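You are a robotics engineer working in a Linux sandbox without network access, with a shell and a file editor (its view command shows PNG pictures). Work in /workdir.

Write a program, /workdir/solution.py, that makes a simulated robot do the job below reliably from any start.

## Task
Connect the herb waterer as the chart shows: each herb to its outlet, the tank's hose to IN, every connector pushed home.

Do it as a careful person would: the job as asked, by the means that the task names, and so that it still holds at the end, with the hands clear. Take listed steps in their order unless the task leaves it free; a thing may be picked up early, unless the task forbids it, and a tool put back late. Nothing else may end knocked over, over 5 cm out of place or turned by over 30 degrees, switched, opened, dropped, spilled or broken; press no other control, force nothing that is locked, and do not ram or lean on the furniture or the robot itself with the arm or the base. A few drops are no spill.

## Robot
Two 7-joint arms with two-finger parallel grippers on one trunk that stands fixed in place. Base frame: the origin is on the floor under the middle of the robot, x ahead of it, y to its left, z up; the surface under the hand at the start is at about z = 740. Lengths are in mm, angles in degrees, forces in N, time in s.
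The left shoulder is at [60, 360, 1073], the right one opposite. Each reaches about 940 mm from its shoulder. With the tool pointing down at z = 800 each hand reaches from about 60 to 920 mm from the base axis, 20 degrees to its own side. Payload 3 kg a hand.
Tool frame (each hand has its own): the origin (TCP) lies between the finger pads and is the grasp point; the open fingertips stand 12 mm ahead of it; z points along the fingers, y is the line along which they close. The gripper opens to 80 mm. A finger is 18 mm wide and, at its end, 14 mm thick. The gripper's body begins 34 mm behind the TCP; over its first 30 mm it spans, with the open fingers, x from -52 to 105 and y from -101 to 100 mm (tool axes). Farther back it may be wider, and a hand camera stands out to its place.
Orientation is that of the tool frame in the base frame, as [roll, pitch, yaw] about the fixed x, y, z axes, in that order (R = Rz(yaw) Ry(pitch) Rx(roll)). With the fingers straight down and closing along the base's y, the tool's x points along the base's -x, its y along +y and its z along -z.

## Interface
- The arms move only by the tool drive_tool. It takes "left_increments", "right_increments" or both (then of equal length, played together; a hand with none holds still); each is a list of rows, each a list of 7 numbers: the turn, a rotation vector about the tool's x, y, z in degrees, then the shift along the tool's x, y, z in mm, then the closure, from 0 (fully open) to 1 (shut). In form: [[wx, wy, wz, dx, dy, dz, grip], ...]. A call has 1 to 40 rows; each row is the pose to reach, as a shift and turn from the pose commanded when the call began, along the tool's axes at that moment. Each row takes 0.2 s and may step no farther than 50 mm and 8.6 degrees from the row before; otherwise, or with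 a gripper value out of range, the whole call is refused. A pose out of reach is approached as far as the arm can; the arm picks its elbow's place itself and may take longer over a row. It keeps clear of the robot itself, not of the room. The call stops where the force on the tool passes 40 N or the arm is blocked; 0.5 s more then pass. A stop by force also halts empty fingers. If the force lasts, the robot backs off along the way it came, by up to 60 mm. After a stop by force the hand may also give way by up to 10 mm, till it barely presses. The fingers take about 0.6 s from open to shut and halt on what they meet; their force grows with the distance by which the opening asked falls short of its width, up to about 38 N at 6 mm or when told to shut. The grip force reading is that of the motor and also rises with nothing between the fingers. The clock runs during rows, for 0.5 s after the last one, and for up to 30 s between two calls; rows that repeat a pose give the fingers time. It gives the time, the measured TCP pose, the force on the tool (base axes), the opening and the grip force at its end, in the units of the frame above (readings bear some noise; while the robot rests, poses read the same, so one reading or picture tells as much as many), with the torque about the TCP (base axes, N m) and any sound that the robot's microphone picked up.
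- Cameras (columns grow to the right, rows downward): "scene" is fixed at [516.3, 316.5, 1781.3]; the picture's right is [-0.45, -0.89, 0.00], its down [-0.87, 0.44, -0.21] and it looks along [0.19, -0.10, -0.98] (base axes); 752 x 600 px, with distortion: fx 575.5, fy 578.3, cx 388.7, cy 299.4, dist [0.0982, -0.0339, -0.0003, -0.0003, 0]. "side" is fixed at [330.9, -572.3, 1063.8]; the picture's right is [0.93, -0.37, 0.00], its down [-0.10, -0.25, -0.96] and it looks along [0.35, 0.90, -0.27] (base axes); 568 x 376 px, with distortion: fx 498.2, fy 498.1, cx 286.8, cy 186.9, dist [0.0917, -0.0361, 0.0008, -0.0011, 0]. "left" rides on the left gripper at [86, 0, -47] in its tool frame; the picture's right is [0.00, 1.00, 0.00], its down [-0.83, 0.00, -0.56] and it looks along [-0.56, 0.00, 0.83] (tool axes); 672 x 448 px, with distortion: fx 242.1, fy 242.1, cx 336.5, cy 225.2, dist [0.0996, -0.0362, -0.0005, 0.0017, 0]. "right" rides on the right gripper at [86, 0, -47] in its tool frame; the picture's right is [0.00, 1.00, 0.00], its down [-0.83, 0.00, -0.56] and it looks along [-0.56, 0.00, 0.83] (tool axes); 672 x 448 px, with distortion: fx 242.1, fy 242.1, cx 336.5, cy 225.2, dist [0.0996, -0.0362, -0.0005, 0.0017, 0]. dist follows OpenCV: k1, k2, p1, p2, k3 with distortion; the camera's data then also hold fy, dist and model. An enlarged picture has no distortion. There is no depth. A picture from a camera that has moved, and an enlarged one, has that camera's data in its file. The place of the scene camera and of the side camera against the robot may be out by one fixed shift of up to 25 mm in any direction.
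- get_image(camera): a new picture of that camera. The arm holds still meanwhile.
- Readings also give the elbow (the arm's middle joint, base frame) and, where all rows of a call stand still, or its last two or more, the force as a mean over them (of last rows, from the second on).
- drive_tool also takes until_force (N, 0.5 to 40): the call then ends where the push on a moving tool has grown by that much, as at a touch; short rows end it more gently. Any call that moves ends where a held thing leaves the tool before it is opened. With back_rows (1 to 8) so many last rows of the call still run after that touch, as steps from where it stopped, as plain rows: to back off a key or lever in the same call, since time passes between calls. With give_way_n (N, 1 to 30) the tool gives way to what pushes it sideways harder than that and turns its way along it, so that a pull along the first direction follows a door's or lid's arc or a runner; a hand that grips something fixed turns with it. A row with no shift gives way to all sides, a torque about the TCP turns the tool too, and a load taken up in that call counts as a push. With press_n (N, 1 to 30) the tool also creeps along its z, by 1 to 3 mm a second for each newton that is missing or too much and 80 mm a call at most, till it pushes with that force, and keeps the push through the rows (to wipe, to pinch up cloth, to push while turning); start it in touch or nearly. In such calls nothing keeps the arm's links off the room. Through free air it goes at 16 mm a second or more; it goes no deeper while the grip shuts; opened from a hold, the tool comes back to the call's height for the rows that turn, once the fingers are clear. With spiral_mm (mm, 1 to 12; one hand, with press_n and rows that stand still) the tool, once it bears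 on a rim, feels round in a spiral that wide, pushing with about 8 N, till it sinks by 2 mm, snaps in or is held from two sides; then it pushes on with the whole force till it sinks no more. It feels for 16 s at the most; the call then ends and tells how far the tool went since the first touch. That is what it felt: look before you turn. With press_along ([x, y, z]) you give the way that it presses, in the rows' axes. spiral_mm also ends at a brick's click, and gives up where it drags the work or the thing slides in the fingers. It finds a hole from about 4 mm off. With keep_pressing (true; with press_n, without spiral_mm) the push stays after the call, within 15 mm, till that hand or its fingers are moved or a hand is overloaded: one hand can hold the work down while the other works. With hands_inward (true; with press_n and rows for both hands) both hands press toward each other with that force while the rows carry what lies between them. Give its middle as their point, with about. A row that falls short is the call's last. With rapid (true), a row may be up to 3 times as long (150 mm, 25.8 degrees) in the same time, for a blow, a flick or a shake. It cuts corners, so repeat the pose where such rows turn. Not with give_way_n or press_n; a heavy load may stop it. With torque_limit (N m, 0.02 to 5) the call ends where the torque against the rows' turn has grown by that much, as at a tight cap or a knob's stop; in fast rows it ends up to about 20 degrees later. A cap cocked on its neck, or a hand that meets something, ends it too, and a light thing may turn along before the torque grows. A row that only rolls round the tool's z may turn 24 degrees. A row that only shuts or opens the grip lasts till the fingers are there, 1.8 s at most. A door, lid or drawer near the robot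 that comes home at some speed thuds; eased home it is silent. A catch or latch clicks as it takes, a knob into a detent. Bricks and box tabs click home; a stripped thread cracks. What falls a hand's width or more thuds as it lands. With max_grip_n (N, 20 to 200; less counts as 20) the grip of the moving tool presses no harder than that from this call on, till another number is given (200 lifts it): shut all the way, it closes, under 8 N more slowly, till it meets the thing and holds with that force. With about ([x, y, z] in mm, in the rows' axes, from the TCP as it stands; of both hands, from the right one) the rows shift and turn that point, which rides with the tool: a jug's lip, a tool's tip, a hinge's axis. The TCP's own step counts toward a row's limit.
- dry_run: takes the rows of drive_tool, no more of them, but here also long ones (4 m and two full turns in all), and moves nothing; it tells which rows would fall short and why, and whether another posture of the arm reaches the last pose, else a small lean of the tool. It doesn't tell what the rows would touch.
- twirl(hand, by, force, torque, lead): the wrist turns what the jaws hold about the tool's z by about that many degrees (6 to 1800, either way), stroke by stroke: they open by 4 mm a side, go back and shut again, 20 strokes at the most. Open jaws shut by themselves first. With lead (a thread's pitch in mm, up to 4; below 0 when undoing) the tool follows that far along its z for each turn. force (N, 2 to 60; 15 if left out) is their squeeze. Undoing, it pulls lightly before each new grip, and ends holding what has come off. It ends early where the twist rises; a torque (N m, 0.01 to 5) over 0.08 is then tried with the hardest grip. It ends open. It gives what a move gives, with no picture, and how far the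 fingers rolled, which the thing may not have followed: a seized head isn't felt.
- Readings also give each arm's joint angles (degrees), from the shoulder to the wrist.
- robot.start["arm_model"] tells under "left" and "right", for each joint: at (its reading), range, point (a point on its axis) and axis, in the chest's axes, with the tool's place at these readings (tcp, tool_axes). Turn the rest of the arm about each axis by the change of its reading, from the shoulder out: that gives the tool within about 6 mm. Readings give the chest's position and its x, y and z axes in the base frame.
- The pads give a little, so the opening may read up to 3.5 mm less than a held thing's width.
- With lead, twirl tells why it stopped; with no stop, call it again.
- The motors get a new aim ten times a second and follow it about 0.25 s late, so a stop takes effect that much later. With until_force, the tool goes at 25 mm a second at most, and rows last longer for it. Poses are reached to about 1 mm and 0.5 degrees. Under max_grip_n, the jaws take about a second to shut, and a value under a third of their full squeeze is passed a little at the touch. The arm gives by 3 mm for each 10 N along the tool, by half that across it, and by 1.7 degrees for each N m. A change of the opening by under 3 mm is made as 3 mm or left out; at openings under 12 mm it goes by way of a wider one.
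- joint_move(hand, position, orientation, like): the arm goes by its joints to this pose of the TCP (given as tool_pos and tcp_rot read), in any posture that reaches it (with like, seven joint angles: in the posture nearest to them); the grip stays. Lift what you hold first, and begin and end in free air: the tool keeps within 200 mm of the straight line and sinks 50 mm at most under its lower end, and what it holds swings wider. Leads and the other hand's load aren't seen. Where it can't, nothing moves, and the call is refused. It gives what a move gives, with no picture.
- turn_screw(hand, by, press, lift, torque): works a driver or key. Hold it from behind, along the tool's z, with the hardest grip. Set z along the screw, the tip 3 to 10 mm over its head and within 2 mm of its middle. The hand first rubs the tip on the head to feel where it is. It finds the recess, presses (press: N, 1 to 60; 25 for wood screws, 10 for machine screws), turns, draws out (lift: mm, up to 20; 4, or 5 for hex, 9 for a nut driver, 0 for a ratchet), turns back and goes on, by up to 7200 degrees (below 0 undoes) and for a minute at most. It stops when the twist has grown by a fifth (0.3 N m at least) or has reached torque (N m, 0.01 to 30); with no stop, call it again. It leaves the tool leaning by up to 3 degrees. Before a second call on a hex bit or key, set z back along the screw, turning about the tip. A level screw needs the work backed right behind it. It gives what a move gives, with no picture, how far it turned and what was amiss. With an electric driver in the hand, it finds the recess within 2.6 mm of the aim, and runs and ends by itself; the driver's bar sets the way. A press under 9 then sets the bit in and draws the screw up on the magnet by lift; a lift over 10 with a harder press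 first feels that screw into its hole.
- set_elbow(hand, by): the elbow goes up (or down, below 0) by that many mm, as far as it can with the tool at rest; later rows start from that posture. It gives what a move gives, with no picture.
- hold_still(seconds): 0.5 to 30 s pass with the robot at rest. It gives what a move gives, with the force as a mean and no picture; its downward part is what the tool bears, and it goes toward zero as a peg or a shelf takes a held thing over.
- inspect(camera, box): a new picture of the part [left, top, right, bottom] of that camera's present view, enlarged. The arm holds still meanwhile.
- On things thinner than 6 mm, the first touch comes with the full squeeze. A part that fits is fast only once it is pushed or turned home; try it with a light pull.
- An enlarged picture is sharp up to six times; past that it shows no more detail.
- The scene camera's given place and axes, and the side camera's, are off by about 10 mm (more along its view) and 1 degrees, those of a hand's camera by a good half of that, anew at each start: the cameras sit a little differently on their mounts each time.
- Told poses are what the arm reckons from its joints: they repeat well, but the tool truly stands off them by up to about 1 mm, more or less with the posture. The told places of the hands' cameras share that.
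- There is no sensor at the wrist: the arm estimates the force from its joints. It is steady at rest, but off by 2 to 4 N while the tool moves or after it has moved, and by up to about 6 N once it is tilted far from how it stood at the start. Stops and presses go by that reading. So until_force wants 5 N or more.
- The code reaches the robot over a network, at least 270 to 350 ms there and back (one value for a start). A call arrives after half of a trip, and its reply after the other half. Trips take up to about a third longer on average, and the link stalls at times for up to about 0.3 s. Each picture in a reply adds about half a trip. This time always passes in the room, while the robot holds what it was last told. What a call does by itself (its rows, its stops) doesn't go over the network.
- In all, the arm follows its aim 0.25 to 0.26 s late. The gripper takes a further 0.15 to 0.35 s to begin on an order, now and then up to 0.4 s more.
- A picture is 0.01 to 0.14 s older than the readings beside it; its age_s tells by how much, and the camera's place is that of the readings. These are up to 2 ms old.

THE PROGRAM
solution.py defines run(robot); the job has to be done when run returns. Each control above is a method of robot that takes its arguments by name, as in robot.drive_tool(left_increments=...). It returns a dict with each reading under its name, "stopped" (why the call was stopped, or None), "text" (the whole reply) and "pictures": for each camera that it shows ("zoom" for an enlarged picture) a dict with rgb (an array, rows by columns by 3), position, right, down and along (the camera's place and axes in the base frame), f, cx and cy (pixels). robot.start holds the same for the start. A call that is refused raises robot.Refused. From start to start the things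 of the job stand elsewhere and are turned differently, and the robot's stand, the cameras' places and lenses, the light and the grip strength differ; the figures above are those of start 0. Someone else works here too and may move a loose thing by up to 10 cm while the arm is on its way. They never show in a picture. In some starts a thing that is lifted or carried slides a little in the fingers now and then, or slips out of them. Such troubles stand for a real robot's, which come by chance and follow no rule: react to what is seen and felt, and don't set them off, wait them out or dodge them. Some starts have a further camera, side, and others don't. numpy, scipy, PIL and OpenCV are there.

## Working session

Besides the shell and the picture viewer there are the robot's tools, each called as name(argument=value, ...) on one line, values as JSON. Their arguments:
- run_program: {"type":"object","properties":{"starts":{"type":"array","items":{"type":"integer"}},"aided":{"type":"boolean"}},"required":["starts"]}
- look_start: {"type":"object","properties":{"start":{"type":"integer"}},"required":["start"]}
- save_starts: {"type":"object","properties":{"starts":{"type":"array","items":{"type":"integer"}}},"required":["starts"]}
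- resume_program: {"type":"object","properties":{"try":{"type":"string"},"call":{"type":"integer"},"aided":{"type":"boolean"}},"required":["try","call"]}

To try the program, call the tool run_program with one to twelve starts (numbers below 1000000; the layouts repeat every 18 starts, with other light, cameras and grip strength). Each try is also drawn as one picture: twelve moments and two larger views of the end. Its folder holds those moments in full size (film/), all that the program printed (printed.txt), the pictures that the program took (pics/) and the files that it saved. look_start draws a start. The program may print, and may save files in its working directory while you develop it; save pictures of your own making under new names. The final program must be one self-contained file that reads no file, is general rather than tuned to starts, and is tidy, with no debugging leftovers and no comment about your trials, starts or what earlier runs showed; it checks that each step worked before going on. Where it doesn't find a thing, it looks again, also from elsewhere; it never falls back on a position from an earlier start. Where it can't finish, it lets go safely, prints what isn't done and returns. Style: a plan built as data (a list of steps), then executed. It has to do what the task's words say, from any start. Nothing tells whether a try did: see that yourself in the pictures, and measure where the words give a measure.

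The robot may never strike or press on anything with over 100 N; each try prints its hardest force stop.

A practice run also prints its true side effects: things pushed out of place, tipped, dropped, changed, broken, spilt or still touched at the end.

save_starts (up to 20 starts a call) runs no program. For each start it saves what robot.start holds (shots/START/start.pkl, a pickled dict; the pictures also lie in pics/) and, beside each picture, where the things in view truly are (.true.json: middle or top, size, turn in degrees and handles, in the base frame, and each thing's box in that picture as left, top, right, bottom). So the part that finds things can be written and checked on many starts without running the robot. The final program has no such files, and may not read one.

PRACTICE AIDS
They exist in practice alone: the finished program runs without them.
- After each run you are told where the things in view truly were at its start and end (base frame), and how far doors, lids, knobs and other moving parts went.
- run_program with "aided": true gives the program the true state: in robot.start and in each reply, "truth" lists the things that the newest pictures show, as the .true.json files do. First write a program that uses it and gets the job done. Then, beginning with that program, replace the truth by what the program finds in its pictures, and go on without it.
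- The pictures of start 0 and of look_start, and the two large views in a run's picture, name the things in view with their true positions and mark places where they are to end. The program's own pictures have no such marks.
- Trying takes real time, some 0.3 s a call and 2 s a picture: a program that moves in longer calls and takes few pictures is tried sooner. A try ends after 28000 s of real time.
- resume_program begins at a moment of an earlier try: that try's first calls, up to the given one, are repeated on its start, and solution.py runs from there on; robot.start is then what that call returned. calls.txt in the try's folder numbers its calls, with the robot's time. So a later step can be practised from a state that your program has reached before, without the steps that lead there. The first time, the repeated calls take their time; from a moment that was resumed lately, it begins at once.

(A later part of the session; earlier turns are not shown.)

View /workdir/tmp/a.png

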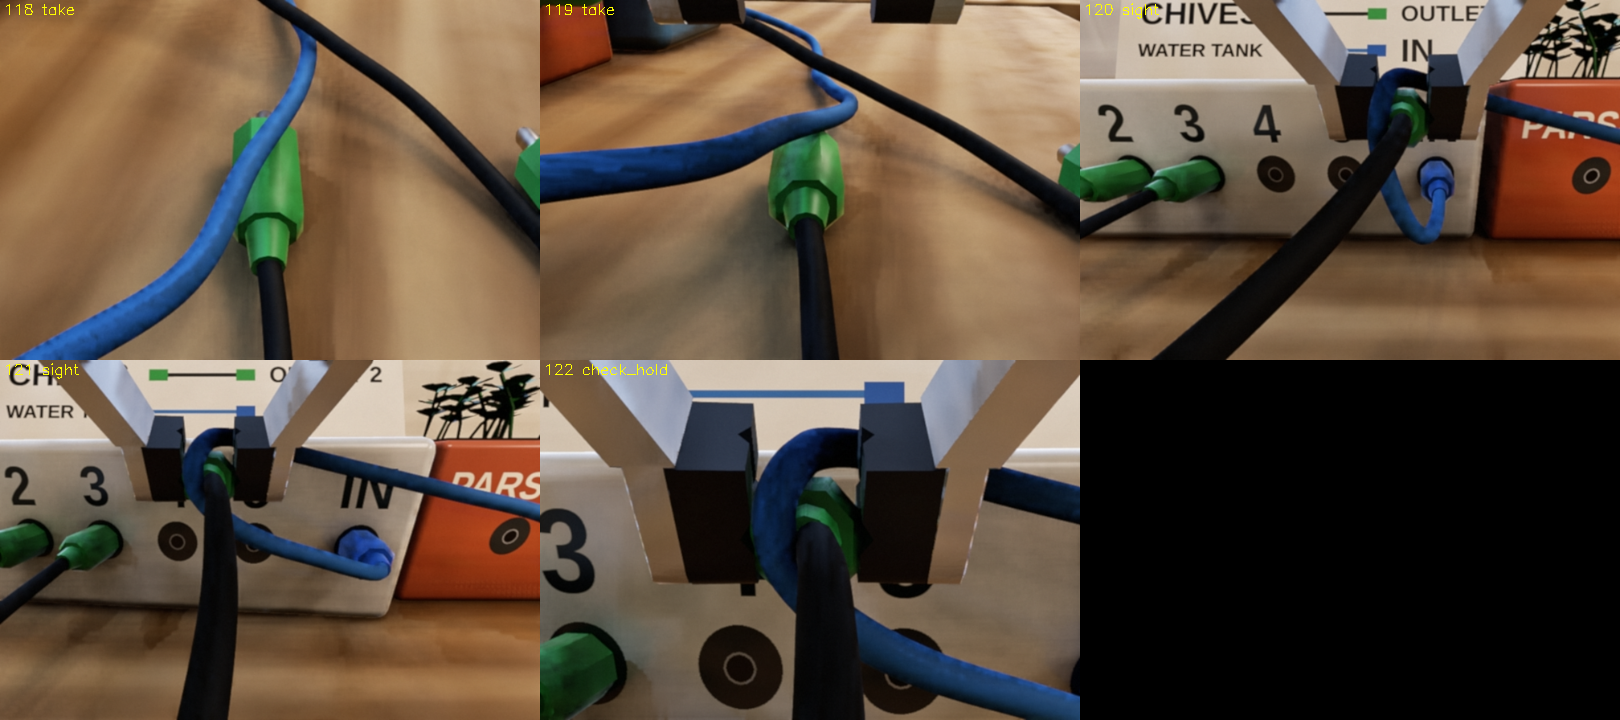

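```bash
cd /workdir; cut -c1-170 runs/035_start120/events.txt | grep -v -E '\] (close|carry|ORDER)' | awk -F'[][ ]' '$2>=0' | grep -n "" | sed -n '1,400p' | grep -v -E "miss True|gap (-|0\.[0-4])" | cut -d: -f2- | awk 'NR>20' | head -120
```

```text
[141 p63 t247] MOVE pot 5 to outlet 2 10 [ 142.9 -330.7    7.5] 263 41 [90, 90, 74, 41, 41] 11 281.00
[150 p65 t270] gripped right [ 141.2 -323.2   21.1] [-96.   28.   -0.1] F[ 1.4 -1.2  1.1] o14.1
[155 p67 t279] box [ 2.5 -0.8 -0.6] -0.35
[156 p68 t279] held [ 0.1  0.1 -0.6] -0.22 -0.26 -0.01 0.69
[159 p68 t293] push 30.00 [] [21.6 -4.3 -1.1] -0.56 [-7.6 -2.2 -1.4] [-0.1  0.1  0. ]
[160 p69 t293] held [ 0.  -0.1  0.4] -0.03 -1.29 -0.56 0.86
[160 p69 t293] miss False [21.5 -4.6 -1.3]
[164 p70 t300] gap 5.99 [27.3 -5.3  0. ]
[170 p75 t303] moved [9, 10] [10.3 -1.  -4.3 -2.5]
[173 p75 t313] push back [9, 10] 9 [ 9.1 30.8] right [  32.7 -230.3   44.8] [ 0.2 33.2  0. ] F[-0.8  0.5 -1. ] o0.0
[174 p75 t320] push 33.00 [] [-0.3  0.8  1.2] -0.50 [-5.   0.3  2.8] [-0.  -0.2 -0.2]
[182 p80 t326] moved [9, 10] [8.5 1.7 3.  4.7]
[185 p80 t336] push back [9, 10] 9 [ 0.4 28.8] right [  24.1 -228.8   43.4] [ 0.3 33.2  0.3] F[ 0.7  0.6 -2. ] o0.0
[186 p80 t342] push 33.00 [] [ 0.1 -0.6  0.4] -0.50 [-6.6 -1.7  2.7] [-0.  -0.1  0.1]
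[198 p86 t360] gap 6.09 [28.7 -6.1  0. ]
[208 p92 t374] gap 6.41 [-0.4 -0.1  0. ]
[211 p92 t381] regrip right [  29.2 -321.9   47.2] [-15.9  29.2   0.1] F[-0.5  2.4  1.1] o14.4
[213 p92 t389] push 38.00 [] [-0.2  0.8 -3.3] -0.80 [-3.9  1.7  2.5] [ 0.  -0.2  0. ]
[217 p93 t395] gap 9.47 [0.2 0.7 0. ]
[220 p93 t402] regrip right [  30.6 -321.    44.4] [-15.9  33.   -0.3] F[ 0.7  0.9 -0.8] o14.2
[222 p93 t410] push 38.00 [] [-3.5  1.7 -3.2] -1.10 [-0.3  0.5  1.6] [-0.  -0.2  0.2]
[226 p94 t415] gap 8.74 [-0.8  0.2  0. ]
[226 p94 t415] PRINT pot 5 to outlet 2 (from the left): the connector stays 8.7 mm short of home
[234 p99 t422] MOVE pot 5 to outlet 2 4 [ 87.5 181.8   7.6] 83 28 [28, 90, 90, 28, 89] 10 280.00
[234 p99 t422] rake [ 72.5 177.8  19.5] left
[247 p104 t451] MOVE pot 5 to outlet 2 4 [133.4 181.9   7.6] 102 29 [29, 90, 90, 90, 29] 10 278.00
[257 p106 t479] gripped right [132.6 172.   21.3] [99.9 28.   0. ] F[ 0.2  1.7 -0.9] o14.1
[262 p108 t488] box [-0.2  0.  -0.6] 0.00
[263 p109 t488] held [ 0.   0.3 -2.1] 0.24 -3.15 -0.08 0.64
[267 p109 t503] push 30.00 ['heard: snap'] [ 9.3  0.2 -0.5] -0.55 [-4.9 -0.2 -0.9] [-0.1 -0.1 -0.1]
[277 p115 t512] MOVE the tank's hose t 8 [ 29.2 -54.3   7.5] 87 None [90, 87, 87, 90] 9 281.00
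[277 p115 t512] rake [  28.3 -170.4   15.8] right
[289 p120 t540] MOVE the tank's hose t 8 [105.  -54.1   7.5] 85 None [90, 90, 90, 90] 9 280.00
[298 p122 t563] gripped right [105.6 -64.   21.2] [85.6 28.2 -0.4] F[-0.7  1.  -0.7] o14.1
[303 p124 t572] box [2.2 0.4 0.3] 0.58
[304 p125 t572] held [ 0.   0.3 -0.6] -0.12 -2.71 0.15 0.85
[308 p125 t585] push 30.00 [] [ 2.3  0.2 -1.6] -0.51 [-1.7  0.3 -5. ] [-0.1 -0.1 -0.1]
[309 p126 t585] held [-0.1 -0.4 -0.3] -0.08 7.98 -0.51 0.62
[309 p126 t585] miss False [ 1.9 -0.4  1.1]
[313 p127 t592] gap 5.79 [-0.5 -0.2  0. ]
[316 p127 t598] regrip right [  26.4 -137.    44.8] [ 0.8 30.7  0. ] F[-0.1  0.9 -2.3] o14.2
[318 p127 t605] push 33.00 ['heard: snap'] [-0.5 -0.3 -0. ] -0.20 [-5.8 -2.6 -0.9] [ 0.  -0.2  0.1]
[328 p133 t614] MOVE pot 2 to outlet 5 1 [ 23.6 168.8   7.5] 69 90 [90, 90, 90, 90] 8 280.00
[328 p133 t614] rake [ 28.  130.   15.8] left
[341 p138 t645] MOVE pot 2 to outlet 5 1 [111.7 187.1   7.6] 95 90 [90, 90, 90, 90] 8 279.00
[350 p140 t666] gripped left [114.  179.2  20.6] [95.5 28.1 -0.3] F[-1.   0.5  1.3] o14.1
[355 p142 t676] box [0.2 0.5 0. ] -0.04
[356 p143 t676] held [ 0.   1.1 -0.7] 0.46 -2.74 -0.21 0.68
[360 p143 t690] push 30.00 ['heard: snap'] [10.3  0.9 -0.1] -0.34 [-2.7  0.9  1. ] [-0.2  0.1 -0.1]
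[370 p149 t699] MOVE pot 2 to outlet 5 7 [ 142.9 -226.     7.5] 287 29 [29, 61, 72, 29] 7 279.00
[370 p149 t699] relay 7 right 15.70 9.00 0.00 True [ 156.7 -183.4   14.4] [ 165.  -220.     7.5] 286.70
[377 p149 t722] gripped right [ 156.3 -182.9   15.9] [-74.2  12.2   0. ] F[1.  1.2 2. ] o4.2
[388 p154 t735] MOVE pot 2 to outlet 5 7 [ 164.8 -220.5    7.6] 285 53 [53, 90, 65, 53] 7 280.00
[396 p156 t755] gripped right [ 166.5 -212.4   20.8] [-72.9  28.    0.2] F[ 1.6 -0.6  0.1] o14.1
[401 p158 t764] box [ 0.  -0.4 -0. ] -0.08
[402 p159 t764] held [ 0.1 -0.  -1.2] -0.58 0.70 0.10 0.67
[406 p159 t778] push 30.00 ['heard: snap'] [ 7.7  0.1 -1. ] -0.90 [-2.4 -0.6  1.2] [ 0. -0.  0.]
[410 p160 t784] gap 0.72 [-0.3 -0.7  0. ]
[413 p160 t791] regrip right [ 21.7 -89.6  45.3] [ 1.1 31.2 -0.1] F[-0.9  2.  -0.2] o14.2
[415 p160 t798] push 33.00 [] [ 1.   0.1 -0.7] -0.40 [-2.1  1.6 -1.7] [ 0.  -0.1 -0. ]
[425 p166 t807] MOVE pot 1 to outlet 3 0 [213.8 394.    7.5] 93 90 [90, 90, 90] 6 280.00
[434 p168 t831] gripped left [214.7 383.2  16.2] [92.9 28.1  0.2] F[-0.6  0.  -0.5] o14.2
[439 p170 t840] box [ 0.3 -0.5  0.6] -0.07
[440 p171 t840] held [ 0.   0.9 -0.5] 0.11 -0.04 -0.10 0.64
[444 p171 t854] push 30.00 ['heard: snap'] [ 4.9  0.7 -1.4] -0.74 [-3.9  3.   0.4] [-0.3  0.1 -0.2]
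[454 p177 t863] MOVE pot 1 to outlet 3 5 [ 229.8 -118.8    7.6] 266 86 [86, 90, 86] 5 278.00
[463 p179 t884] gripped left [ 230.5 -113.1   21.2] [-94.5  28.    0. ] F[-3.3 -0.5  1.8] o14.1
[468 p181 t894] box [1.  0.4 0.4] -0.51
[469 p182 t894] held [-0.   1.6 -1.3] 2.12 -2.65 -0.27 0.75
[473 p182 t908] push 30.00 ['heard: snap'] [ 7.3  0.2 -0.7] -0.85 [-2.2  2.5 -1.2] [-0.2  0.  -0.3]
[483 p188 t917] MOVE pot 3 to outlet 1 2 [243.9 232.    7.6] 94 90 [90, 90] 4 278.00
[492 p190 t936] gripped left [247.2 225.   20.5] [94.1 28.  -0.1] F[-1.  -0.2  0.4] o13.9
[497 p192 t946] box [-0.3  1.7 -0.6] -0.08
[498 p193 t946] held [ 0.   2.  -0.1] 0.86 -2.51 -0.14 0.69
[502 p193 t961] push 30.00 ['heard: snap'] [ 8.3  0.1 -0.8] -0.41 [-3.4  2.4  1.3] [-0.2  0.1 -0.3]
[512 p199 t970] MOVE pot 3 to outlet 1 3 [ 246.1 -315.4    7.5] 273 90 [90, 90] 3 279.00
[522 p201 t994] gripped right [ 246.5 -308.1   15.9] [-87.1  28.    0. ] F[ 0.7 -0.5  0.8] o14.2
[527 p203 t1004] box [-1.9 -0.3 -0.9] 0.29
[528 p204 t1004] held [ 0.  -0.3 -1. ] 0.37 -0.43 -0.14 0.62
[532 p204 t1017] push 30.00 ['heard: snap'] [ 1.4 -0.2 -0.7] -0.53 [-4.5 -3.  -0.7] [ 0.  -0.1  0. ]
[542 p210 t1026] MOVE pot 4 to outlet 4 9 [ 130.8 -215.4    7.5] 277 90 [90] 2 281.00
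[551 p212 t1045] gripped right [ 129.8 -207.4   21.1] [-82.4  27.7  -0.3] F[ 0.3 -0.1  0.3] o14.1
[556 p214 t1053] box [ 0.4 -1.2 -0.4] -0.09
[557 p215 t1053] held [ 0.  -0.1 -0.9] -0.19 0.97 -0.11 0.63
[561 p215 t1066] push 30.00 [] [ 0.7 -0.8 -2.1] -0.73 [-1.   1.3 -2.1] [ 0. -0.  0.]
[562 p216 t1066] held [-0.1 -0.4 -0.3] -0.48 4.53 -0.73 0.66
[562 p216 t1066] miss False [ 0.4 -0.8 -0.8]
[566 p217 t1072] gap 10.10 [0.5 0.4 0. ]
[569 p217 t1079] regrip right [  31.7 -219.7   45.8] [-16.1  31.2  -0.1] F[-2.2  1.5 -0.8] o14.2
[569 p217 t1079] PRINT pot 4 to outlet 4 (from the left): the connector has not stayed in its socket
[580 p222 t1093] MOVE pot 4 to outlet 4 9 [ 100.3 -268.9    7.5] 302 90 [90] 2 280.00
[589 p224 t1111] gripped right [ 103.4 -262.8   20.5] [-57.5  28.   -0.1] F[ 1.2 -0.6  0.6] o14.1
[594 p226 t1119] box [ 1.2 -0.4 -0.3] -0.22
[595 p227 t1119] held [ 0.1  0.1 -0.8] -0.03 0.07 0.13 0.51
[599 p227 t1131] push 30.00 [] [-6.1  2.1 -1.8] -1.03 [-2.5 -0.6 -0.1] [0.1 0.  0.1]
[600 p228 t1131] held [ 0.  -0.   0.9] 0.03 0.86 -1.03 0.87
[600 p228 t1131] miss False [-6.3  2.2 -0.7]
[604 p229 t1137] gap 9.52 [-0.4  0.4  0. ]
[607 p229 t1144] regrip right [  29.8 -220.5   45.1] [-16.4  30.8   0.1] F[0.9 0.7 0.2] o14.2
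[607 p229 t1144] PRINT pot 4 to outlet 4 (from the left): the connector has not stayed in its socket
[618 p234 t1158] MOVE pot 4 to outlet 4 9 [ 106.  -273.     7.5] 298 90 [90] 2 280.00
[627 p236 t1176] gripped right [ 109.2 -267.    20.9] [-61.3  28.   -0.4] F[-0.4 -1.1  3.6] o14.1
[632 p238 t1184] box [ 0.5 -0.4 -0.3] -0.09
[633 p239 t1184] held [ 0.  -0.2 -0.4] -0.58 1.34 0.07 0.58
[637 p239 t1195] push 30.00 [] [-6.2  1.9 -2.1] -0.76 [-0.8  0.1 -2.3] [0.1 0.2 0. ]
[638 p240 t1195] held [-0.1 -0.3  0.2] -1.75 2.32 -0.76 0.82
[638 p240 t1195] miss False [-6.4  1.8 -1.1]
[642 p241 t1203] gap 9.96 [-0.4  0.1  0. ]
[645 p241 t1210] regrip right [  29.  -220.8   45.2] [-16.6  31.   -0.2] F[-1.2 -0.7 -0.3] o14.2
[645 p241 t1210] PRINT pot 4 to outlet 4 (from the left): the connector has not stayed in its socket
[656 p246 t1224] MOVE pot 4 to outlet 4 9 [ 101.7 -265.     7.6] 309 90 [90] 2 280.00
[664 p248 t1240] gripped right [ 105.7 -260.1   20.8] [-51.8  28.4  -0.3] F[-0.8 -1.3  3.4] o14.1
[669 p250 t1248] box [-1.2  0.6  0.4] 0.21
[670 p251 t1248] held [ 0.1  0.2 -0.7] 0.52 -2.12 0.04 0.59
[674 p251 t1260] push 30.00 [] [-5.2  1.9 -2.4] -0.32 [-5.2 -1.6 -0.9] [ 0.1 -0.1  0. ]
[675 p252 t1260] held [-0.  -0.1  1.8] 0.04 5.51 -0.32 0.78
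[675 p252 t1260] miss False [-5.4  1.9  1.5]
[679 p253 t1266] gap 9.50 [0.6 0.1 0. ]
[682 p253 t1273] regrip right [  29.7 -220.7   45.2] [-16.   31.1   0.3] F[-0.6  0.6  0. ] o14.2
[682 p253 t1273] PRINT pot 4 to outlet 4 (from the left): the connector has not stayed in its socket
```

```bash
cd /workdir && ls && wc -l src/*.py && cat build.sh
```

```text
build.sh
dev.py
ed.py
ev.sh
ex.py
ex0.py
exh.py
exlib.py
geo.py
keep
kin.py
lg.py
mm.py
mont.py
names.py
ok.py
pc.py
pe.py
pe2.py
pics
runs
shots
solution.py
src
start0
sv.py
sv2.py
t1.py
t10.py
t2.py
t3.py
t4.py
t5.py
t6.py
t7.py
t8.py
t9.py
tj.py
tmp
    21 src/dev_head.py
    84 src/dev_tail.py
   350 src/p1_base.py
   172 src/p2_row.py
    96 src/p3_chart.py
   159 src/p4_conn.py
   118 src/p5_survey.py
   181 src/p5_trace.py
   696 src/p6_skills.py
   238 src/p7_plan.py
  2115 total
cd /workdir; cat src/p*.py src/dev_tail.py > solution.py; python -c "import ast;ast.parse(open('solution.py').read())"; python -m pyflakes solution.py 2>/dev/null
```

```bash
cd /workdir && cat src/p1_base.py src/p2_row.py
```

```text
"""Connects the herb waterer as its chart shows.

The hand cameras find the sockets and are calibrated on them, and the chart is
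read against the labels over the sockets. That gives the plan: one step for
each connector. Every step surveys the table, traces the tubes, takes a
connector, pushes it home and checks that it sits.

Lengths are in mm, angles in degrees, forces in N.
"""
from contextlib import suppress
from dataclasses import dataclass, replace
from functools import cache
from itertools import combinations, islice, product

import cv2
import numpy as np
from scipy import ndimage
from scipy.optimize import least_squares, linear_sum_assignment
from scipy.spatial.transform import Rotation

# The robot.
SHOULDER = {"left": np.array([60.0, 360.0, 1073.0]), "right": np.array([60.0, -360.0, 1073.0])}
SIDE = {"left": 1.0, "right": -1.0}
CAMERA_IN_TOOL = np.array([86.0, 0.0, -47.0])
FULL_OPENING = 80.0
WRIST_LENGTH, WRIST_OFFSET = 207.0, 88.0
WRIST_MIDDLE, WRIST_RANGE = -32.0, 168.0
LONGEST_STRETCH, FARTHEST_ACROSS = 710.0, 260.0
NOMINAL_TABLE = 740.0

# The equipment.
SOCKET_COUNT = 11
SOCKET_HEIGHT = 40.0
SOCKET_RADIUS = 10.0

UP = np.array([0.0, 0.0, 1.0])


class Trouble(Exception):
    """An action did not work out; the message tells what was seen or felt."""


def unit(vector):
    return vector / np.linalg.norm(vector, axis=-1, keepdims=True)


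def wrap(angle):
    return (angle + 180.0) % 360.0 - 180.0


def heading(yaw, pitch=0.0):
    """The unit vector with this bearing and this rise."""
    yaw, pitch = np.radians([yaw, pitch])
    return np.array([np.cos(yaw) * np.cos(pitch), np.sin(yaw) * np.cos(pitch), np.sin(pitch)])


def bearing(vector):
    return float(np.degrees(np.arctan2(vector[1], vector[0])))


def ring(radius, count=32):
    angles = np.linspace(0, 2 * np.pi, count, endpoint=False)
    return radius * np.column_stack([np.cos(angles), np.sin(angles)])


def disc_kernel(radius):
    size = 2 * int(round(radius)) + 1
    return cv2.getStructuringElement(cv2.MORPH_ELLIPSE, (size, size))


def sample(image, pixels):
    """The image's values at fractional (column, row) places."""
    return ndimage.map_coordinates(image, [pixels[..., 1], pixels[..., 0]], order=1, mode="nearest")


# ---------------------------------------------------------------- pictures

@dataclass
class View:
    """A picture with its camera; the rows of `axes` are its right, down and along."""
    rgb: np.ndarray
    position: np.ndarray
    axes: np.ndarray
    focal: np.ndarray
    centre: np.ndarray
    distortion: np.ndarray

    @classmethod
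    def of(cls, picture):
        axes = np.array([picture["right"], picture["down"], picture["along"]], float)
        return cls(np.asarray(picture["rgb"]), np.array(picture["position"], float),
                   Rotation.from_matrix(axes).as_matrix(),
                   np.array([picture["f"], picture.get("fy", picture["f"])], float),
                   np.array([picture["cx"], picture["cy"]], float),
                   np.array(picture.get("dist", np.zeros(5)), float))

    @property
    def size(self):
        return np.array(self.rgb.shape[1::-1])

    def remounted(self, mount):
        """The view with its camera shifted by mount[:3] and turned by mount[3:], in its own axes."""
        turn = Rotation.from_rotvec(mount[3:], degrees=True).as_matrix()
        return replace(self, position=self.position + mount[:3] @ self.axes, axes=turn.T @ self.axes)

    def project(self, points):
        """The pixels of points; those behind or far beside the camera land outside the picture."""
        local = (np.asarray(points, float) - self.position) @ self.axes.T
        x, y = np.moveaxis(local[..., :2] / np.maximum(local[..., 2:], 1.0), -1, 0)
        k1, k2, p1, p2, k3 = self.distortion
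        r2 = np.minimum(x * x + y * y, 2.6)
        gain = 1 + r2 * (k1 + r2 * (k2 + r2 * k3))
        bent = np.stack([x * gain + 2 * p1 * x * y + p2 * (r2 + 2 * x * x),
                         y * gain + 2 * p2 * x * y + p1 * (r2 + 2 * y * y)], -1)
        return np.where(local[..., 2:] > 1.0, bent * self.focal + self.centre, -1e4)

    def rays(self, pixels):
        flat = ((np.asarray(pixels, float) - self.centre) / self.focal).reshape(-1, 1, 2)
        flat = cv2.undistortPoints(flat, np.eye(3), self.distortion).reshape(-1, 2)
        rays = unit(np.column_stack([flat, np.ones(len(flat))]) @ self.axes)
        return rays.reshape(np.shape(pixels)[:-1] + (3,))

    def on_plane(self, pixels, point, normal=UP):
        rays = self.rays(pixels)
        return self.position + rays * ((point - self.position) @ normal / (rays @ normal))[..., None]

    def shows(self, points, margin=0.0):
        pixels = self.project(points)
        return np.all((pixels >= margin) & (pixels <= self.size - 1 - margin), axis=-1)

    def scale_at(self, point):
        """Pixels per mm at a point."""
        return self.focal[0] / ((point - self.position) @ self.axes[2])

    def resample(self, grid):
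        """The picture's colours at a grid of points."""
        pixels = self.project(grid).astype(np.float32)
        return cv2.remap(self.rgb, pixels[..., 0], pixels[..., 1], cv2.INTER_LINEAR)


def plane_grid(origin, right, down, width, height, step):
    """The points of an image that lies in a plane, with `origin` at its top left."""
    across, along = np.arange(0, width, step), np.arange(0, height, step)
    return origin + across[None, :, None] * right + along[:, None, None] * down


def mosaic(views, grid):
    """The colours at a grid of points, each from the last view that shows it, and where any does."""
    image = np.zeros(grid.shape, np.uint8)
    seen = np.zeros(grid.shape[:2], bool)
    for view in views:
        shown = view.shows(grid, 1.0)
        image[shown] = view.resample(grid)[shown]
        seen |= shown
    return image, seen


# -------------------------------------------------------------------- arms

@dataclass
class Pose:
    """A place of the tool. With all angles 0 the fingers point down and the camera looks along x;
    tilt swings the fingers the way that the camera looks, and roll leans the hand sideways."""
    position: np.ndarray
    yaw: float = 0.0
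    tilt: float = 0.0
    roll: float = 0.0

    @property
    def angles(self):
        return np.array([self.yaw, self.tilt, self.roll])

    @property
    def axes(self):
        turn = Rotation.from_euler("ZXY", [self.yaw, self.roll, -self.tilt], degrees=True)
        return turn.as_matrix() @ np.diag([-1.0, 1.0, -1.0])

    def shifted(self, by):
        return replace(self, position=self.position + by)

    def at_height(self, z):
        return self.shifted((z - self.position[2]) * UP)

    def toward(self, other, part):
        return Pose(self.position + part * (other.position - self.position),
                    *(self.angles + part * (other.angles - self.angles)))

    def to_base(self, points):
        return self.position + np.asarray(points) @ self.axes.T

    def to_tool(self, points):
        return (np.asarray(points) - self.position) @ self.axes


class Link:
    """The robot and its latest readings."""

    def __init__(self, robot):
        self.robot = robot
        self.readings = dict(robot.start)

    def call(self, control, **arguments):
        try:
            reply = getattr(self.robot, control)(**arguments)
        except self.robot.Refused as refusal:
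            raise Trouble(f"the robot refused {control}: {refusal}") from refusal
        self.readings.update(reply)
        return reply


class Arm:
    """One arm with its gripper and its camera."""

    def __init__(self, link, name):
        self.link, self.name = link, name
        self.side = SIDE[name]
        self.asked_opening = self.opening
        self.mount = np.zeros(6)
        self.last_yaw = 0.0
        self.first_pose, self.first_view = self.pose, View.of(link.readings["pictures"][name])

    @property
    def pose(self):
        axes = Rotation.from_euler("xyz", self.reading("tcp_rot"), degrees=True).as_matrix()
        yaw, roll, lean = Rotation.from_matrix(axes @ np.diag([-1.0, 1.0, -1.0])).as_euler("ZXY", degrees=True)
        return Pose(self.reading("tool_pos"), self.last_yaw + wrap(yaw - self.last_yaw), -lean, roll)

    @property
    def opening(self):
        return float(self.reading("opening"))

    @property
    def force(self):
        return self.reading("force")

    def reading(self, what):
        return np.array(self.link.readings[f"{self.name}_{what}"], float)

    def play(self, poses, **options):
        """Drives through poses, one a row, and tells why it stopped early, if it did."""
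        for first in range(0, len(poses), 40):
            start, rows = self.pose, []
            for pose in poses[first:first + 40]:
                turn = Rotation.from_matrix(start.axes.T @ pose.axes).as_rotvec(degrees=True)
                row = [*turn, *start.to_tool(pose.position), np.clip(1 - self.asked_opening / FULL_OPENING, 0, 1)]
                rows.append([float(value) for value in row])
            reply = self.link.call("drive_tool", **{f"{self.name}_increments": rows}, **options)
            self.last_yaw = min(poses[first:first + 40],
                                key=lambda pose: abs(wrap(pose.yaw - self.pose.yaw))).yaw
            if reply["stopped"]:
                return reply["stopped"]
        return None

    def glide(self, *waypoints, speed=200.0, **options):
        """Goes through waypoints, easing in and out, and tells why it stopped early, if it did."""
        path = [self.pose, *waypoints]
        rows_for = [max(np.linalg.norm(b.position - a.position) / (0.2 * speed),
                        np.linalg.norm(b.angles - a.angles) / 7.0, 1e-3) for a, b in zip(path, path[1:])]
        marks = np.concatenate([[0.0], np.cumsum(rows_for)])
        pace = np.ones(int(np.ceil(marks[-1])) + 1)
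        pace[[0, -1]] = 0.5
        poses = []
        for mark in np.cumsum(pace) / pace.sum() * marks[-1]:
            leg = min(np.searchsorted(marks, mark) - 1, len(rows_for) - 1)
            poses.append(path[leg].toward(path[leg + 1], (mark - marks[leg]) / rows_for[leg]))
        return self.play(poses + poses[-1:], **options)

    def move(self, *waypoints, speed=200.0, **options):
        """Glides through free air and makes sure of having arrived."""
        stopped = self.glide(*waypoints, speed=speed, **options)
        if stopped:
            raise Trouble(f"the {self.name} hand was stopped: {stopped}")
        if not self.is_at(waypoints[-1], 3.0):
            self.glide(waypoints[-1], speed=speed / 2, **options)
        if not self.is_at(waypoints[-1], 5.0):
            raise Trouble(f"the {self.name} hand does not reach {np.round(waypoints[-1].position)}")

    def swing(self, pose):
        """Goes to a pose in free air by the joints, as nearly in the plain posture with the elbow up as may be.
        Where they find no way, they go to a place over it, and the rest of the way is straight."""
        aim, turn = self.aim_and_turn(pose)
        pose = replace(pose, yaw=aim + self.side * turn)
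        for higher in (0.0, 60.0):
            with suppress(Trouble):
                self.link.call("joint_move", hand=self.name, position=(pose.position + higher * UP).tolist(),
                               orientation=Rotation.from_matrix(pose.axes).as_euler("xyz", degrees=True).tolist(),
                               like=[-self.side * aim, 10.0, 0.0, 120.0, 0.0, 45.0, turn])
                self.last_yaw = pose.yaw
                break
            note("swing refused", higher)
        if not self.is_at(pose, 5.0):
            self.move(pose)

    def settle(self, pose, **options):
        """Moves to a pose and takes out what error is left."""
        self.move(pose, speed=80.0, **options)
        if not self.is_at(pose, 0.4):
            self.play([pose] * 3)

    def is_at(self, pose, tolerance):
        now = self.pose
        return (np.linalg.norm(now.position - pose.position) < tolerance
                and np.linalg.norm(now.angles - pose.angles) < max(tolerance, 1.0))

    def set_opening(self, opening):
        self.asked_opening = opening
        self.play([self.pose] * 3)

    def shift(self, steps, **options):
        """Shifts the tool from where it was last told to be, which under load is not where it is."""
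        axes, closure = self.pose.axes, np.clip(1 - self.asked_opening / FULL_OPENING, 0, 1)
        rows = [[0.0, 0.0, 0.0, *map(float, step @ axes), float(closure)] for step in steps]
        return self.link.call("drive_tool", **{f"{self.name}_increments": rows}, **options)["stopped"]

    def aim_and_turn(self, pose):
        """The arm's bearing and the wrist's turn for a pose."""
        aim = bearing(pose.to_base([0.0, 0.0, -WRIST_LENGTH]) - SHOULDER[self.name])
        return aim, float(wrap(self.side * (pose.yaw - aim) - WRIST_MIDDLE) + WRIST_MIDDLE)

    def posture_for(self, pose):
        """The pose with its yaw in the wrist's range, or None if this arm does not reach it."""
        wrist = pose.to_base([0.0, 0.0, -WRIST_LENGTH]) - SHOULDER[self.name]
        lengthwise = wrist @ pose.axes[:, 2]
        stretch = np.hypot(np.sqrt(wrist @ wrist - lengthwise ** 2) - WRIST_OFFSET, lengthwise)
        aim, turn = self.aim_and_turn(pose)
        if (abs(turn - WRIST_MIDDLE) > WRIST_RANGE or stretch > LONGEST_STRETCH
                or self.side * pose.position[1] < -FARTHEST_ACROSS):
            return None
        return replace(pose, yaw=aim + self.side * turn)

    def strain(self, pose):
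        """How awkward a pose is for this arm: its distance, and more near the end of the wrist's turn."""
        return np.linalg.norm(pose.position - SHOULDER[self.name]) + 10 * max(self.aim_and_turn(pose)[1] - 100, 0)

    def corrected(self, picture):
        """A picture of this hand's camera, placed by the tool's reading and the calibrated mount."""
        view = View.of(picture)
        return replace(view, position=self.pose.to_base(CAMERA_IN_TOOL)).remounted(self.mount)

    def look(self):
        return self.corrected(self.link.call("get_image", camera=self.name)["pictures"][self.name])

    def look_at(self, point, zoom):
        """An enlarged picture round a point."""
        turn = self.pose.axes @ self.first_pose.axes.T
        full = replace(self.first_view, position=self.pose.to_base(CAMERA_IN_TOOL), axes=self.first_view.axes @ turn.T)
        half = full.size / zoom / 2
        middle = np.clip(full.remounted(self.mount).project(point), half, full.size - half)
        box = [int(round(value)) for value in (*(middle - half), *(middle + half))]
        return self.corrected(self.link.call("inspect", camera=self.name, box=box)["pictures"]["zoom"])


# ----------------------------------------------------------------- sockets

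@dataclass
class Row:
    """The sockets, from left to right, and the line of the front. A batten behind the pots and the
    waterer keeps them from standing behind that line, but they may stand out from it."""
    sockets: np.ndarray

    def __post_init__(self):
        behind = min(((self.sockets - a) @ unit(np.cross(a - b, UP)) for a, b in combinations(self.sockets, 2)),
                     key=lambda behind: np.abs(behind).sum() + 10 * np.maximum(behind - 1.5, 0).sum())
        in_line = self.sockets[np.abs(behind) < 2.5]
        along = np.linalg.svd((in_line - in_line.mean(axis=0))[:, :2], full_matrices=False)[2][0]
        self.left = np.append(along, 0.0) * np.sign(along[1])
        self.inward = np.cross(self.left, UP)
        self.middle = in_line.mean(axis=0) + (self.sockets.mean(axis=0) - in_line.mean(axis=0)) @ self.left * self.left
        self.yaw = bearing(self.inward)
        self.table = float(np.median(self.sockets[:, 2])) - SOCKET_HEIGHT

    def point(self, out, along, height):
        """The point so far out from the front, left of the row's middle and over the table."""
        foot = np.append(self.middle[:2], self.table)
        return foot - out * self.inward + along * self.left + height * UP

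    def measure(self, points):
        """The inverse of `point`."""
        return (np.asarray(points) - self.point(0, 0, 0)) @ np.array([-self.inward, self.left, UP]).T

    def front_at(self, along):
        """How far out the front really stands here: the boxes need not be quite in line."""
        outs, alongs, _ = self.measure(self.sockets[::-1]).T
        return np.interp(along, alongs, outs)


def spot_sockets(view, table):
    """Rough places of the dark discs that stand upright at the sockets' height."""
    value = cv2.GaussianBlur(view.rgb.max(axis=2), (0, 0), 0.7)
    surround = cv2.morphologyEx(value, cv2.MORPH_CLOSE, disc_kernel(view.focal[0] / 25))
    contours, _ = cv2.findContours((value < 0.55 * surround).astype(np.uint8), cv2.RETR_LIST, cv2.CHAIN_APPROX_NONE)
    level = (table + SOCKET_HEIGHT) * UP
    found = []
    for contour in contours:
        pixels = contour[:, 0].astype(float)
        if len(pixels) < 16 or view.rays(pixels)[:, 2].max() > -0.2:
            continue
        middle, (short, long), _ = cv2.fitEllipse(contour)
        if not abs(cv2.contourArea(contour) / max(np.pi * short * long / 4, 1.0) - 1) < 0.08:
            continue
        place = view.on_plane(np.array(middle), level)
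        rim = view.on_plane(pixels, place, heading(0.0))
        radii = np.linalg.norm(rim - place, axis=1)
        if 7.5 < radii.mean() < 11.5 and radii.std() < 1.8:
            found.append(place)
    return found


def socket_chain(points):
    """Of these points those along the best-filled line across the robot's front, merged, left to right."""
    merged = []
    for point in points:
        if all(np.linalg.norm(point - other) > 20 for other in merged):
            merged.append(point)
    merged, most, chain = np.array(merged).reshape(-1, 3), 0, np.zeros((0, 3))
    for a, b in product(merged, merged):
        if b[1] - a[1] > max(100.0, 1.5 * abs(b[0] - a[0])):
            aside = np.abs((merged - a) @ np.cross(unit(b - a), UP))
            if np.sum(aside < 6) > most:
                most, chain = np.sum(aside < 6), merged[aside < 110]
    chain = chain[np.argsort(-chain[:, 1])]
    return max(np.split(chain, np.flatnonzero(np.diff(chain[:, 1]) < -220) + 1), key=len)


def match_box(sockets, free, discs):
    """The places of a box's sockets that bring its free ones onto the discs seen, by the least move."""
    def cost(places):
        misses = np.linalg.norm(places[free, None] - discs, axis=2).min(axis=1, initial=10.0)
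        return misses.sum() + 0.15 * np.linalg.norm(places - sockets, axis=1).mean()

    turns = [Rotation.from_euler("z", turn, degrees=True) for turn in np.arange(-20, 20.1, 0.5)]
    return min([sockets, *(turn.apply(sockets - sockets[index]) + disc
                           for index, disc, turn in product(free, discs, turns))], key=cost)


def measure_socket(view, row, guess, search=14.0, least_rim=0.85):
    """The middle of the socket near `guess`, on the plane of the front, or None if it is not in plain sight."""
    if not view.shows(guess, 8.0) or unit(guess - view.position) @ row.inward < 0.4:
        return None
    reach, step = SOCKET_RADIUS + 4.0, 0.5
    half = reach + search
    grid = plane_grid(guess + half * (row.left + UP), -row.left, -UP, 2 * half + step, 2 * half + step, step)
    patch = view.resample(grid).max(axis=2).astype(np.float32)
    offsets = np.arange(-reach, reach + step / 2, step)
    template = (np.hypot(*np.meshgrid(offsets, offsets)) > SOCKET_RADIUS).astype(np.float32)
    _, match, _, (column, line) = cv2.minMaxLoc(cv2.matchTemplate(patch, template, cv2.TM_CCOEFF_NORMED))
    if match < 0.55:
        return None
    middle = grid[line + len(offsets) // 2, column + len(offsets) // 2]
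    value = view.rgb.max(axis=2).astype(np.float32)
    spokes = ring(1.0, 48)
    radii = np.arange(6.5, 13.45, 0.1)
    for _ in range(2):
        points = middle + radii[None, :, None] * (spokes @ [row.left, UP])[:, None]
        profiles = sample(value, view.project(points))
        inner, outer = profiles[:, :12].mean(axis=1), profiles[:, -12:].mean(axis=1)
        rise = np.maximum(outer - inner, 1.0)
        edges = radii[-1] + 0.05 - 0.1 * np.clip((profiles - inner[:, None]) / rise[:, None], 0, 1).sum(axis=1)
        good = (rise > 0.6 * np.percentile(rise, 70)) & view.shows(points[:, -1])
        terms = np.column_stack([np.ones(len(spokes)), spokes])
        for limit in (1.0, 0.6):
            if good.mean() < least_rim:
                return None
            circle = np.linalg.lstsq(terms[good], edges[good], rcond=None)[0]
            good &= np.abs(terms @ circle - edges) < limit
        middle = middle + circle[1:] @ [row.left, UP]
    return middle if good.mean() >= least_rim and abs(circle[0] - SOCKET_RADIUS) < 1.5 else None


def adjust_bundle(row, views):
    """Fits the sockets' places and the cameras' mounts to the views, a list for each hand. Gives None
    if the views are too few or do not agree."""
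    hands = list(views)
    mounts, sockets = np.zeros((len(hands), 6)), row.sockets
    for _ in range(3):
        row, sightings = Row(sockets), []
        for hand, mount in enumerate(mounts):
            for view in views[hands[hand]]:
                mounted = view.remounted(mount)
                found = [(index, measure_socket(mounted, row, socket)) for index, socket in enumerate(sockets)]
                found = [(index, place) for index, place in found if place is not None]
                if found:
                    indices, places = zip(*found)
                    sightings.append((hand, view, list(indices), unit(np.array(places) - mounted.position) @ mounted.axes.T))

        def errors(values, start=sockets, sightings=sightings):
            trial_mounts, trial = values[:mounts.size].reshape(-1, 6), values[mounts.size:].reshape(-1, 3)
            misses = [0.01 * (trial - start).ravel(), (trial_mounts * [0.02, 0.02, 0.02, 0.2, 0.2, 0.2]).ravel()]
            for hand, view, indices, rays in sightings:
                mounted = view.remounted(trial_mounts[hand])
                misses.append(np.cross((trial[indices] - mounted.position) @ mounted.axes.T, rays).ravel())
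            return np.concatenate(misses)

        fit = least_squares(errors, np.concatenate([mounts.ravel(), sockets.ravel()]), loss="soft_l1", f_scale=0.5)
        mounts, sockets = fit.x[:mounts.size].reshape(-1, 6), fit.x[mounts.size:].reshape(-1, 3)
    counts = np.bincount([index for sighting in sightings for index in sighting[2]], minlength=len(sockets))
    fewest_views = min(sum(sighting[0] == hand for sighting in sightings) for hand in range(len(hands)))
    if counts.min() < 2 or fewest_views < 5 or np.sqrt(np.mean(fit.fun ** 2)) > 1.0:
        return None
    return Row(sockets), dict(zip(hands, mounts))


def follow_box(row, box, free, views):
    """The places of a box's sockets, after it may have slid a little, from views of the free ones."""
    sockets = row.sockets[box]
    rays = []
    for view, index in product(views, free):
        place = measure_socket(view, row, row.sockets[index], least_rim=0.65)
        if place is not None:
            rays.append((box.index(index), view.position, unit(place - view.position)))
    if not rays:
        raise Trouble("the socket is not in sight")
    middle = sockets.mean(axis=0)

    def moved(change):
        return Rotation.from_euler("z", change[3], degrees=True).apply(sockets - middle) + middle + change[:3]

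    def misses(change):
        return np.concatenate([np.cross(moved(change)[index] - eye, ray) for index, eye, ray in rays]
                              + [change * [0.05, 0.02, 0.05, 0.1]])

    return moved(least_squares(misses, np.zeros(4), loss="soft_l1", f_scale=0.5).x)
```

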